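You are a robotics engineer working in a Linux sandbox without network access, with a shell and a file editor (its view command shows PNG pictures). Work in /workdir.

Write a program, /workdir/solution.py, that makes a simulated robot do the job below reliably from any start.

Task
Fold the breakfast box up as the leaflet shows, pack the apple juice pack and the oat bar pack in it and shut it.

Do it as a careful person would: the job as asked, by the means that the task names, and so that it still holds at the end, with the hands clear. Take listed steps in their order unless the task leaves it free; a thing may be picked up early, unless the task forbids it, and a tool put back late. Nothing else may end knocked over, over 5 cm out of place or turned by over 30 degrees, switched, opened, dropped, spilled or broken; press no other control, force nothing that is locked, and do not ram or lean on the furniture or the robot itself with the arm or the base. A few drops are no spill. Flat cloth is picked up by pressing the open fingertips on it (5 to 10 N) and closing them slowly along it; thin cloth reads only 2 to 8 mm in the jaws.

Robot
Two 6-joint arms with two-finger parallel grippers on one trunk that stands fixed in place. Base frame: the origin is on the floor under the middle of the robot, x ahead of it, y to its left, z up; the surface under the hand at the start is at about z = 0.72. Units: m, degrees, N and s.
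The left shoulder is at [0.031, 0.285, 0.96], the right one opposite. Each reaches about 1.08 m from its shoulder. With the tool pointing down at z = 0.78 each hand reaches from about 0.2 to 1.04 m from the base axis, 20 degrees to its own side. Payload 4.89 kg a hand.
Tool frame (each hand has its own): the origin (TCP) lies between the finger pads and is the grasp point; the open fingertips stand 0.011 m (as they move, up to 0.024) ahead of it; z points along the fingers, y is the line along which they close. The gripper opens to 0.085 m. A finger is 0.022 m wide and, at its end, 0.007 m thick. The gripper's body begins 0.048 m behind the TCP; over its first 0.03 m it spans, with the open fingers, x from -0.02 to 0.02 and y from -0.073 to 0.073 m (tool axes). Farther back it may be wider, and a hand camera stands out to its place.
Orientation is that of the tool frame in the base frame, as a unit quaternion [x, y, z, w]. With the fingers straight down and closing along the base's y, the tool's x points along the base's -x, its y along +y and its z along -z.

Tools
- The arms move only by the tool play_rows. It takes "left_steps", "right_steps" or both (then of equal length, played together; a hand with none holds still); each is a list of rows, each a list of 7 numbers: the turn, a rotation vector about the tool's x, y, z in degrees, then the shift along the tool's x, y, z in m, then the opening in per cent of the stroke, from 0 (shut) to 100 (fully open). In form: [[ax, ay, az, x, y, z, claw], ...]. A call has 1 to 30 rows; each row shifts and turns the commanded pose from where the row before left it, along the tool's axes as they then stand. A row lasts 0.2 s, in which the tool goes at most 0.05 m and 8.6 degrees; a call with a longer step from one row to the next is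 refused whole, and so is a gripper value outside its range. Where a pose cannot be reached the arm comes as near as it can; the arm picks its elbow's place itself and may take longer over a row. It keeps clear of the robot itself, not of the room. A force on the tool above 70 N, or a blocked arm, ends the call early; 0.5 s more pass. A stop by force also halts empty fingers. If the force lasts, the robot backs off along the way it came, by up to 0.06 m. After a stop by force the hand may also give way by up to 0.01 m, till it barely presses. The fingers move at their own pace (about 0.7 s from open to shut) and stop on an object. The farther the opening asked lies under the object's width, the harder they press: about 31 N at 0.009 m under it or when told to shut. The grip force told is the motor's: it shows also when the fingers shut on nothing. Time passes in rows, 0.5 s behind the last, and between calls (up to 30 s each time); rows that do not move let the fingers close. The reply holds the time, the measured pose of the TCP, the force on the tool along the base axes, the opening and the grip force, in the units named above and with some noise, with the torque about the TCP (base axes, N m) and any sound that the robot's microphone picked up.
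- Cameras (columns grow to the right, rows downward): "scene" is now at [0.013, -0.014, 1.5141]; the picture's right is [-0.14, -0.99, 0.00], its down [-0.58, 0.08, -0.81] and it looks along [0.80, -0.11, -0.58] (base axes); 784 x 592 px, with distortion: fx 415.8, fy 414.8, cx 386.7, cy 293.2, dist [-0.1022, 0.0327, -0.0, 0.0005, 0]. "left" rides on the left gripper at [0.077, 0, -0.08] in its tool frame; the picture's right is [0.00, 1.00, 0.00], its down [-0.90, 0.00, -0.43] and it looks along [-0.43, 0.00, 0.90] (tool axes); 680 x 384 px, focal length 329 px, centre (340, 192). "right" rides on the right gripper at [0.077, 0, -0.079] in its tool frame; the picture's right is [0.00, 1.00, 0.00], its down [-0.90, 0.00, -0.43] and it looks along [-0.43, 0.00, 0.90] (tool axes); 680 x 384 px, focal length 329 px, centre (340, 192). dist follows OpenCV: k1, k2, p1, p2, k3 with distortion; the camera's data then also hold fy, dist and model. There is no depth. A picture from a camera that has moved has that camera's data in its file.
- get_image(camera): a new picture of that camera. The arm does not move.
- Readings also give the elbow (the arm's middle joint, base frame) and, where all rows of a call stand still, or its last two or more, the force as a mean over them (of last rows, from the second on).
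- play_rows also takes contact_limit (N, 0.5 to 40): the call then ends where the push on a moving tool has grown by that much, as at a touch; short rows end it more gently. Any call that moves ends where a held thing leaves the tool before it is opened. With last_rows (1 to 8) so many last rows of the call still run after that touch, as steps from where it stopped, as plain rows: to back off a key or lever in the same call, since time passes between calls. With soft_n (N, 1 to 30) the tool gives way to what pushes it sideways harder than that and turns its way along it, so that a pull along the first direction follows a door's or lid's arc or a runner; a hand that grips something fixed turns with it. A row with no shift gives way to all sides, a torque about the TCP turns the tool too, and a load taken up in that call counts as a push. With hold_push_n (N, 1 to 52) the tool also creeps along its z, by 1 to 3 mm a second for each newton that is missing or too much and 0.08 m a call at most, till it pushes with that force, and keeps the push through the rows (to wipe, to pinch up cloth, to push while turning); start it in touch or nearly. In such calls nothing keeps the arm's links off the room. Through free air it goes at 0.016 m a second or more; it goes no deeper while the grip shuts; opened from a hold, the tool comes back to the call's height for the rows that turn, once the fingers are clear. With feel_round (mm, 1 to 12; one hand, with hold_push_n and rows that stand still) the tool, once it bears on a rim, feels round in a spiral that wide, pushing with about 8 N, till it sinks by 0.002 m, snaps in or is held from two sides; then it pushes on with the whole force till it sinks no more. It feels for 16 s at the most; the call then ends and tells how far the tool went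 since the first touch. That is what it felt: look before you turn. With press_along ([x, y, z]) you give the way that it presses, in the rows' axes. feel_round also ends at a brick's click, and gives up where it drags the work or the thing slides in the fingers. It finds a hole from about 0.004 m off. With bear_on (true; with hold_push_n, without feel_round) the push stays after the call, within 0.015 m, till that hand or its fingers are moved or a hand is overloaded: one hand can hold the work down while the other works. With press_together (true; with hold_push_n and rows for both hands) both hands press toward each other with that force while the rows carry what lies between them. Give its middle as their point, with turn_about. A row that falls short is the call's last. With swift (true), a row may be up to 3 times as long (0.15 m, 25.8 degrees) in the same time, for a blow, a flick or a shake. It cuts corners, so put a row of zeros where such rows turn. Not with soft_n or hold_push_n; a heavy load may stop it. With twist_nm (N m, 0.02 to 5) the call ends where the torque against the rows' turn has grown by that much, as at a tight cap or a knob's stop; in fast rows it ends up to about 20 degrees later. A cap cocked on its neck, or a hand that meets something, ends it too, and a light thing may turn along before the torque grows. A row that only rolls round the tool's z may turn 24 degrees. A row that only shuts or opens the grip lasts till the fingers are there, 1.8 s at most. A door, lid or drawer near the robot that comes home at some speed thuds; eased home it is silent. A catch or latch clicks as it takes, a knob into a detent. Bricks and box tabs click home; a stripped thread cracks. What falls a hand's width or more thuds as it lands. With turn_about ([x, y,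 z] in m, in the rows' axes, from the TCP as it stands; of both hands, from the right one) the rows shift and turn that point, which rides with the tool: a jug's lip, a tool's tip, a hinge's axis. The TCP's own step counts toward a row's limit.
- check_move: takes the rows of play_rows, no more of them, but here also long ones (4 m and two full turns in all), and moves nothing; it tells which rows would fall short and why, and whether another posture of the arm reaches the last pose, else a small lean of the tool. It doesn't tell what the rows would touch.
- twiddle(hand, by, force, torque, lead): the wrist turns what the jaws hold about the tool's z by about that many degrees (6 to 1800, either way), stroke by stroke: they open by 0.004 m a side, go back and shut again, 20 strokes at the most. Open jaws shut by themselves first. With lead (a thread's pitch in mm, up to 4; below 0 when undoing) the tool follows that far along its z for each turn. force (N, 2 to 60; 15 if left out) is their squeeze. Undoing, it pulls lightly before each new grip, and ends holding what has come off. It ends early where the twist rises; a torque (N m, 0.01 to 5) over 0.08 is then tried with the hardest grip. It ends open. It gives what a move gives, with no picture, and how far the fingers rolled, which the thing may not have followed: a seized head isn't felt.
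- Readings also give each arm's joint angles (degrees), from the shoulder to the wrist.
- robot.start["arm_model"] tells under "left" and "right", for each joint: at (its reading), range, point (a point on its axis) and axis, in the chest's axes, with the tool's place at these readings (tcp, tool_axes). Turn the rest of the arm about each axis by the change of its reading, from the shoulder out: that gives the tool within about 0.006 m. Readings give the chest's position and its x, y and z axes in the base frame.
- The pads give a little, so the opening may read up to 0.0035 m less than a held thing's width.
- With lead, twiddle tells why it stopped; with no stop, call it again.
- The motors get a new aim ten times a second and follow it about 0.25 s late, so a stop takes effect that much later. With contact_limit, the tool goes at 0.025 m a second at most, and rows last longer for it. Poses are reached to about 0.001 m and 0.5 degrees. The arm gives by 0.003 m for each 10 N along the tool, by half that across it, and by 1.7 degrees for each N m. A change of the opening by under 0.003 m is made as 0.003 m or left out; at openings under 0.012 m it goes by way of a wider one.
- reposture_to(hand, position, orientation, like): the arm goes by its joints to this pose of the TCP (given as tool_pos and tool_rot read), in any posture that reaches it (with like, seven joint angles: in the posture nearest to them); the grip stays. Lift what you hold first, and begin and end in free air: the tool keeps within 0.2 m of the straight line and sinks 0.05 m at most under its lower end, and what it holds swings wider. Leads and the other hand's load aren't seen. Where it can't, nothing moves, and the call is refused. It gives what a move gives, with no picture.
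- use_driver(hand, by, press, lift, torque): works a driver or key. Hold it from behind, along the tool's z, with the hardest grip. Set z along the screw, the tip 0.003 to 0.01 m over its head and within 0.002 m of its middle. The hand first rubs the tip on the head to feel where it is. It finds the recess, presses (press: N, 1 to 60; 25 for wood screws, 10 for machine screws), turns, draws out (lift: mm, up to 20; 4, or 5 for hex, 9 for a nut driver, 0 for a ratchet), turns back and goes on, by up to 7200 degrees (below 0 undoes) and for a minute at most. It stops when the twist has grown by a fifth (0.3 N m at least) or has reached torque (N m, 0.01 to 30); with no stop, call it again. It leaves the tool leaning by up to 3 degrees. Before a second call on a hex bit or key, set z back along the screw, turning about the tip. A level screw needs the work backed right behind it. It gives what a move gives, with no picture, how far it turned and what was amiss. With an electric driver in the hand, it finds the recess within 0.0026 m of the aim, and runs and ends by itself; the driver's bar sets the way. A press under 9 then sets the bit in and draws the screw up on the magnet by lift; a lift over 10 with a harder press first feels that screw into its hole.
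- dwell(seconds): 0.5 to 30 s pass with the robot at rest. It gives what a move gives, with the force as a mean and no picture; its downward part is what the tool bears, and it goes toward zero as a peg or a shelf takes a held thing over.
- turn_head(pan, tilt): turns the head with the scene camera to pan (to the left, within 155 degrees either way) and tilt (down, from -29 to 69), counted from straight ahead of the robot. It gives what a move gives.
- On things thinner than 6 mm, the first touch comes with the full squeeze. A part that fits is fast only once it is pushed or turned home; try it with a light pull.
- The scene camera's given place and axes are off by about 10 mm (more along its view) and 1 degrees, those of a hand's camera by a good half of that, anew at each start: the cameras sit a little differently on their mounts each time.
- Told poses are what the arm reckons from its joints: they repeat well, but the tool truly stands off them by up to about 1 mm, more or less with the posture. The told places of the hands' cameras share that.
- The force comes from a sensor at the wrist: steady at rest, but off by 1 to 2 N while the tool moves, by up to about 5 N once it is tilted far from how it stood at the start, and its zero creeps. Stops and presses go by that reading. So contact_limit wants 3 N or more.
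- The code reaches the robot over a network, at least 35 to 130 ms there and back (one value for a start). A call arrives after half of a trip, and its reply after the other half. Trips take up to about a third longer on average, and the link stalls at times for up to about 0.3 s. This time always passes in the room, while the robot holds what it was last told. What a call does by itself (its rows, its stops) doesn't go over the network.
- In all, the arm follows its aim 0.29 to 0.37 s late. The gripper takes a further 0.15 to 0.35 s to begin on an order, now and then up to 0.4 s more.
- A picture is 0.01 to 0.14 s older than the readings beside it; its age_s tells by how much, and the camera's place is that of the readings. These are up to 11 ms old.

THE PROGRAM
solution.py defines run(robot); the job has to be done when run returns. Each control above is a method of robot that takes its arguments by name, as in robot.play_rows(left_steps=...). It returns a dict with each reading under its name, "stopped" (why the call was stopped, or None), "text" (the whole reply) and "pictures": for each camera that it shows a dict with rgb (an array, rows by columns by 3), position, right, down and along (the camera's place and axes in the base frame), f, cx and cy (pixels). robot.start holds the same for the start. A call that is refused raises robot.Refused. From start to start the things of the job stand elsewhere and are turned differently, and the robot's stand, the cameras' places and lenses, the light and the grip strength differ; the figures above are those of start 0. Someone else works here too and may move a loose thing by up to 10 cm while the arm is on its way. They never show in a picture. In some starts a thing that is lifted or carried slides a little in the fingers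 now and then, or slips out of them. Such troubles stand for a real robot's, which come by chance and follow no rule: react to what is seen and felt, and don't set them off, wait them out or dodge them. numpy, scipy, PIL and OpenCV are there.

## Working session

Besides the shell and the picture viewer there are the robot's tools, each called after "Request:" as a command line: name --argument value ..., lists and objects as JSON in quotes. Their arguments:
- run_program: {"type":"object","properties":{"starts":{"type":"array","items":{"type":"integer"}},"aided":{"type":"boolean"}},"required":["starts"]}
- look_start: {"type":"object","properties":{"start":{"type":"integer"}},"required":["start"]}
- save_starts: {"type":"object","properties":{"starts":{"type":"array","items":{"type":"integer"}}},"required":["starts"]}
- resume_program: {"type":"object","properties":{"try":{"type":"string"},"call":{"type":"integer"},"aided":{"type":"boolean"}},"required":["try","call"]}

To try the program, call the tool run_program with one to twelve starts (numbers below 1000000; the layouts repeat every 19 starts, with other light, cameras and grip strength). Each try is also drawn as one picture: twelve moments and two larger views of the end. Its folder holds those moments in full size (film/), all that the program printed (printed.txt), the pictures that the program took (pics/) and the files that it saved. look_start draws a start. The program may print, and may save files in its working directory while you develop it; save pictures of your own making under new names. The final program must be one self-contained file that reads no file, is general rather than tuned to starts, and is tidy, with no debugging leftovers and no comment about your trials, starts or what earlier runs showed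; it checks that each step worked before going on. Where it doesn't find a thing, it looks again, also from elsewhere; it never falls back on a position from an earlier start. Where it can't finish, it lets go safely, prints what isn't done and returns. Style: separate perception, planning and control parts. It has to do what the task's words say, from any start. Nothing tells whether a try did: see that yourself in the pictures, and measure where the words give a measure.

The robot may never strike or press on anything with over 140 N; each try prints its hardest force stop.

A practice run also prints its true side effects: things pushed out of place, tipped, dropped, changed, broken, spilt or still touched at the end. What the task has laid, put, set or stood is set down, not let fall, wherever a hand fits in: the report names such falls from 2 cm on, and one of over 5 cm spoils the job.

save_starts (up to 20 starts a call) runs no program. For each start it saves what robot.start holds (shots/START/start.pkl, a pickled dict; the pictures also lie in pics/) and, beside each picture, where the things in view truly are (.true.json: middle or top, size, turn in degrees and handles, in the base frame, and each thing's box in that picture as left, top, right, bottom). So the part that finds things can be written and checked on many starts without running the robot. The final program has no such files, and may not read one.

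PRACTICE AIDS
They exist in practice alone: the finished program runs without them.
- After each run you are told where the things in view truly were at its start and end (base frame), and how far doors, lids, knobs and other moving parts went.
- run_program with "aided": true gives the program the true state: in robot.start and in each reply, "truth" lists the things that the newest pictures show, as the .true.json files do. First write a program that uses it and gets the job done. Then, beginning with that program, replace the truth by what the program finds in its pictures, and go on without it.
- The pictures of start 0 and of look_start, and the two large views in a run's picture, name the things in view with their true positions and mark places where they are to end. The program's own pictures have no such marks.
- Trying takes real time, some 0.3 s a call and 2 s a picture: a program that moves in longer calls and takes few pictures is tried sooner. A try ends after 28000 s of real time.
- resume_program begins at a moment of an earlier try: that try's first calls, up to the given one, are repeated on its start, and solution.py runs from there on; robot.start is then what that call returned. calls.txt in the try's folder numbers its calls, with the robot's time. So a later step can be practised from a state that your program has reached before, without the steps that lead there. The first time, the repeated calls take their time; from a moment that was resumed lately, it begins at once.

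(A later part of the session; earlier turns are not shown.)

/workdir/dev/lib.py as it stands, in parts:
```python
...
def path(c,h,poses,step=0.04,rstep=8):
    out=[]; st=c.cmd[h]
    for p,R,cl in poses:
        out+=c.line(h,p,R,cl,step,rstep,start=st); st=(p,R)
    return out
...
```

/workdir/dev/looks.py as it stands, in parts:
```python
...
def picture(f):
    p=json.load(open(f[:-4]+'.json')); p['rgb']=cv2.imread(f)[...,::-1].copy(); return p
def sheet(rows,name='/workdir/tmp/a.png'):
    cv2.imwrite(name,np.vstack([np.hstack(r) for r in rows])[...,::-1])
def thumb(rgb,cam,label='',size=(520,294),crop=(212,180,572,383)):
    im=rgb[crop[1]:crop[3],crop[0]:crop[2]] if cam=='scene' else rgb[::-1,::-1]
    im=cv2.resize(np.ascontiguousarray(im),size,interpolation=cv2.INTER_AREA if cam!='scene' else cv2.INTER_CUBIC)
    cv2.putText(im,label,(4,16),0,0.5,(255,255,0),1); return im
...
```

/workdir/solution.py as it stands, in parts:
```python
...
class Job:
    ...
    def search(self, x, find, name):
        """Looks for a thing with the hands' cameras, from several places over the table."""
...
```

View /workdir/tmp/a.png

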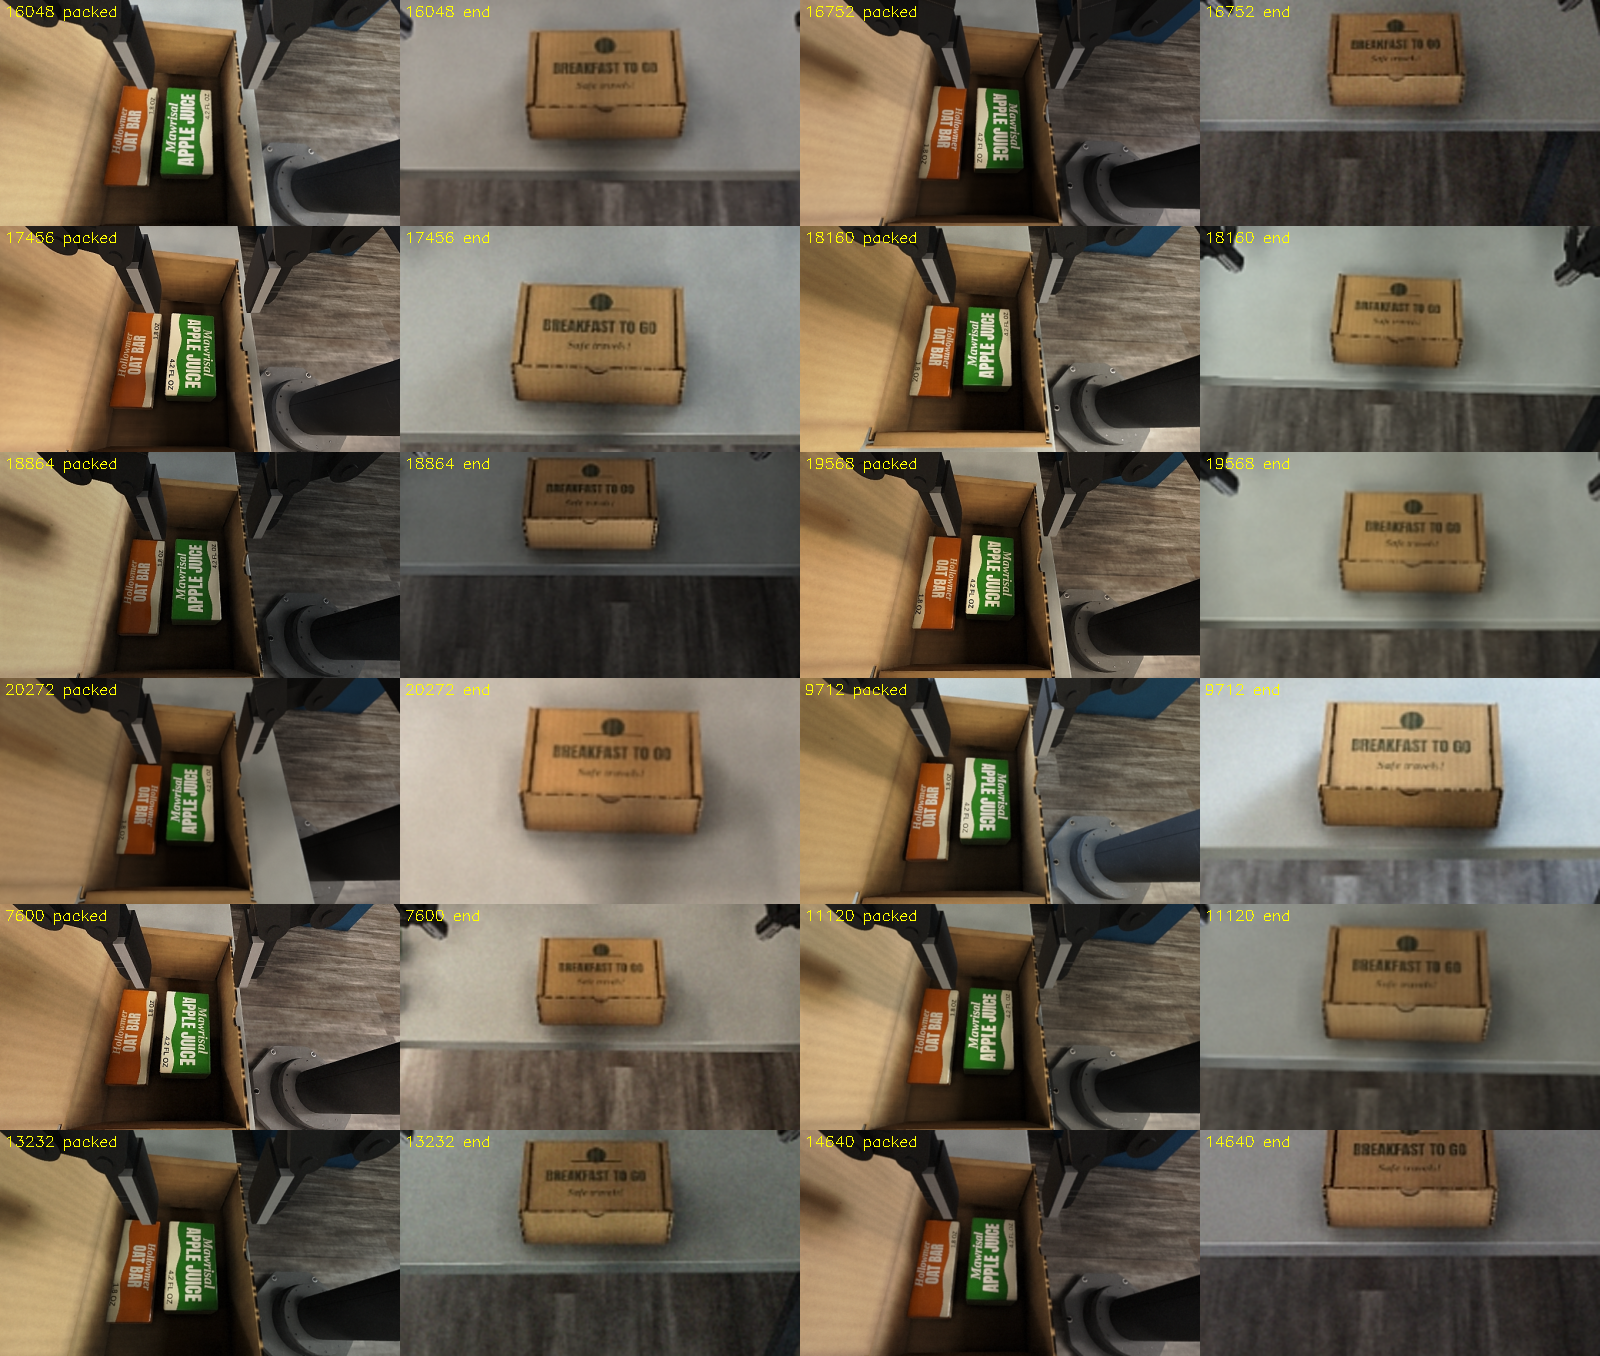

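View /workdir/tmp/b.png

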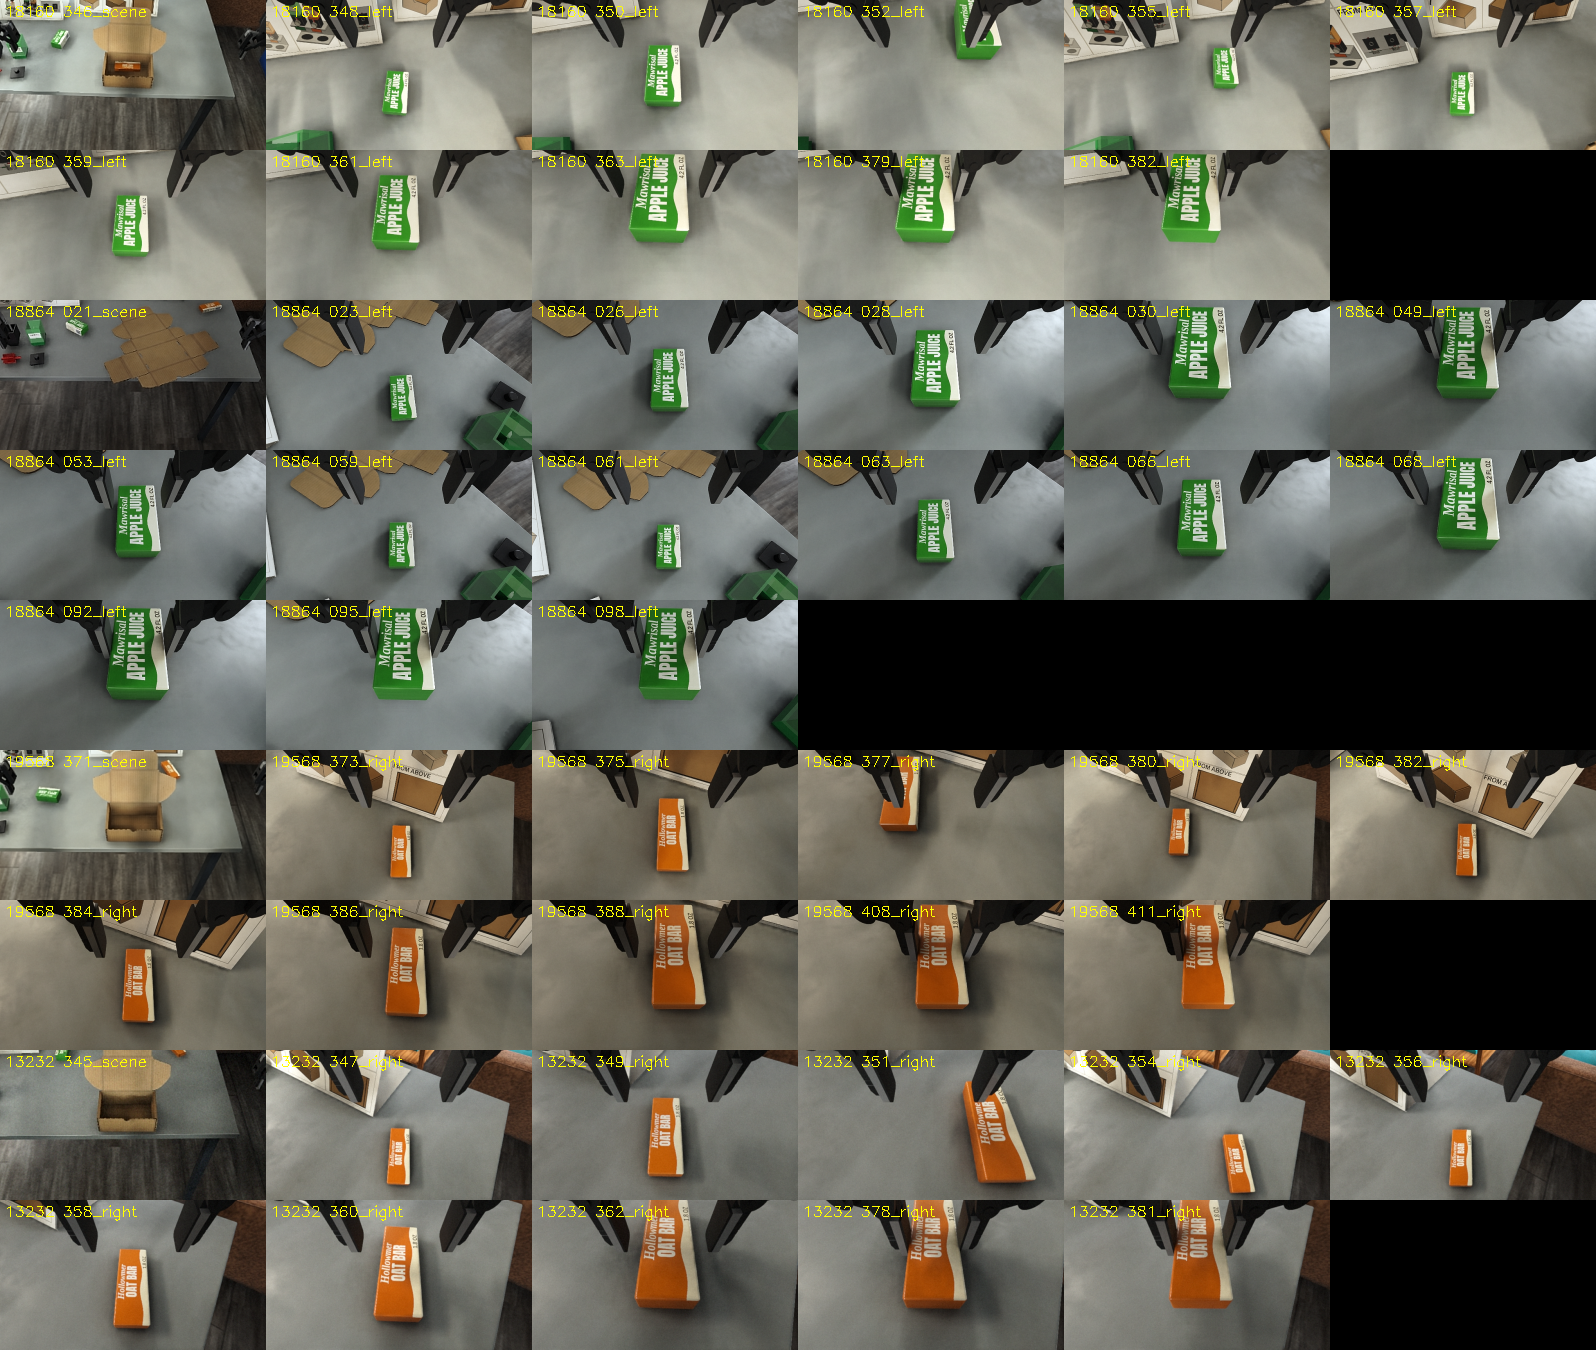

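```bash
cd /workdir/dev && python3 - <<'E'
from looks import *
import re
fs=sorted(glob.glob('/workdir/runs/082_start4088/pics/*.png'))
k=''.join(os.path.basename(f).split('_')[1][0] for f in fs); print(re.sub('slr','.',k))
m=re.search(r'll(slr)+$',k)
T=[thumb(picture(fs[m.start()+1])['rgb'],'left','4088 packed',size=(400,226)),thumb(picture(fs[-3])['rgb'],'scene','4088 end',size=(400,226),crop=(282,225,492,344))]
rows=[T+[T[0]*0]*2]
for m in re.finditer(r's(l{9,}|r{9,})',k):
    X=[thumb(picture(fs[i])['rgb'],'scene' if k[i]=='s' else 'left',os.path.basename(fs[i])[:-4],size=(400,226)) for i in range(m.start(),m.end())]
    X+=[X[0]*0]*(-len(X)%4); rows+=[X[i:i+4] for i in range(0,len(X),4)]
sheet(rows)
E
cd /workdir; md5sum solution.py; grep -nE "^(import|from) " solution.py; echo "-- leftovers:"; grep -niE "\bopen\(|pickle|json|truth|imwrite|debug|todo|trial|\bstart ?[0-9]|aided|layout" solution.py; echo "-- prints:"; grep -n "print(" solution.py
```

```text
lrss...lrsssrrrrrrrs.........................srrrrrrrrrrrrrrrrr..rr..rsllllll..ll..........
01c7a9d10d7a29770688b33d70baa3f1  solution.py
9:import re
10:from collections import namedtuple
11:from contextlib import contextmanager, suppress
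12:from functools import partial
14:import cv2
15:import numpy as np
16:from scipy.spatial import cKDTree
17:from scipy.spatial.transform import Rotation
-- leftovers:
-- prints:
503:def build_print():
515:PACK_FACES, COLOURED_FACES, CREAM_BANDS = build_print()
903:def footprint(lying):
917:    return area.query(footprint(lying))[0].min()
1178:    return bool(np.all(abs(box.frame.to_local(footprint(lying))[:, :2]) < (0.1, 0.072)))
1182:    return box.frame.to_local(footprint(lying))[:, 1].min()
1475:                print(f'Once more {name}: {trouble}.')
1486:            print(f'A fold was cut short: {trouble}.')
1955:            print(f'Gave up {name}: {trouble}.')
1956:            print('Not done:', ', '.join(name for name, _ in steps[number:]) + '.')
1960:    print('The box is folded, packed and shut.')
```

View /workdir/tmp/a.png

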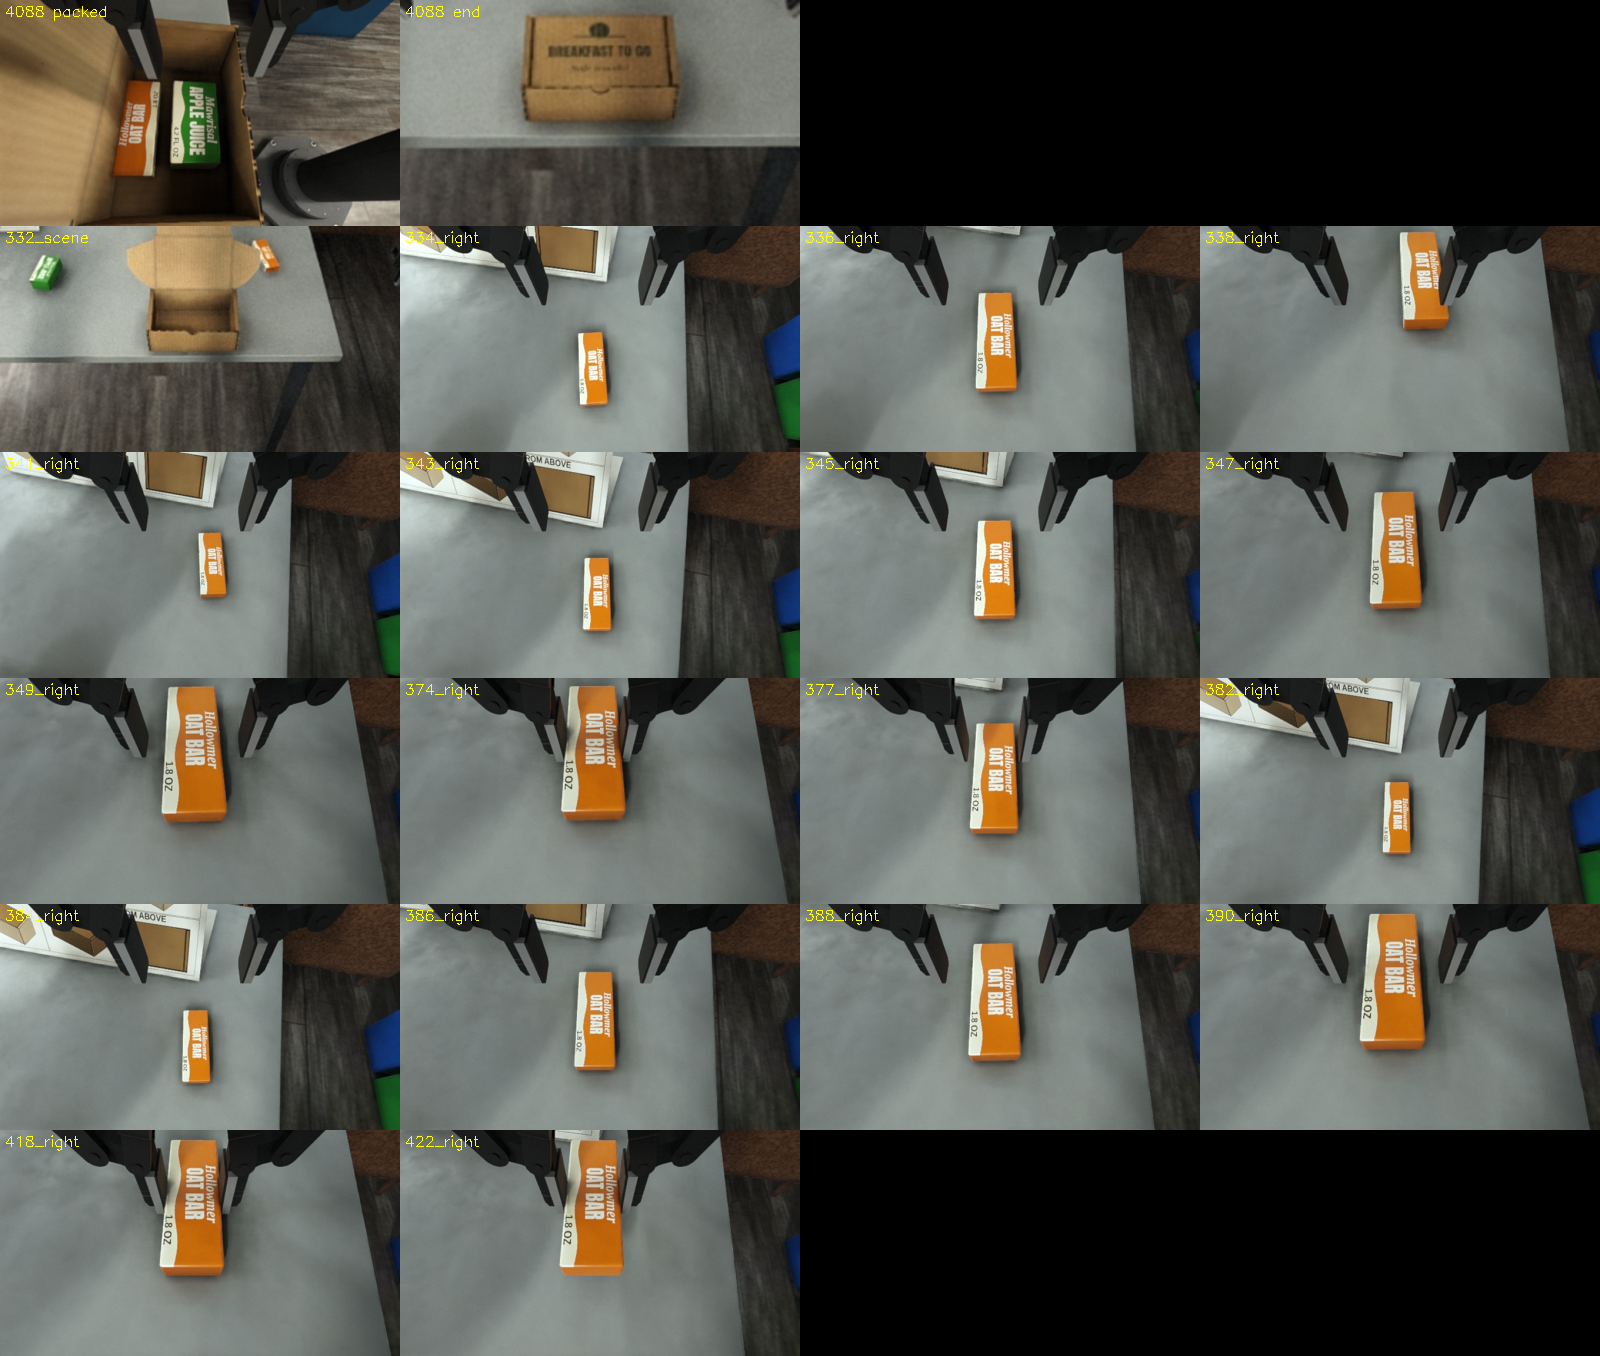

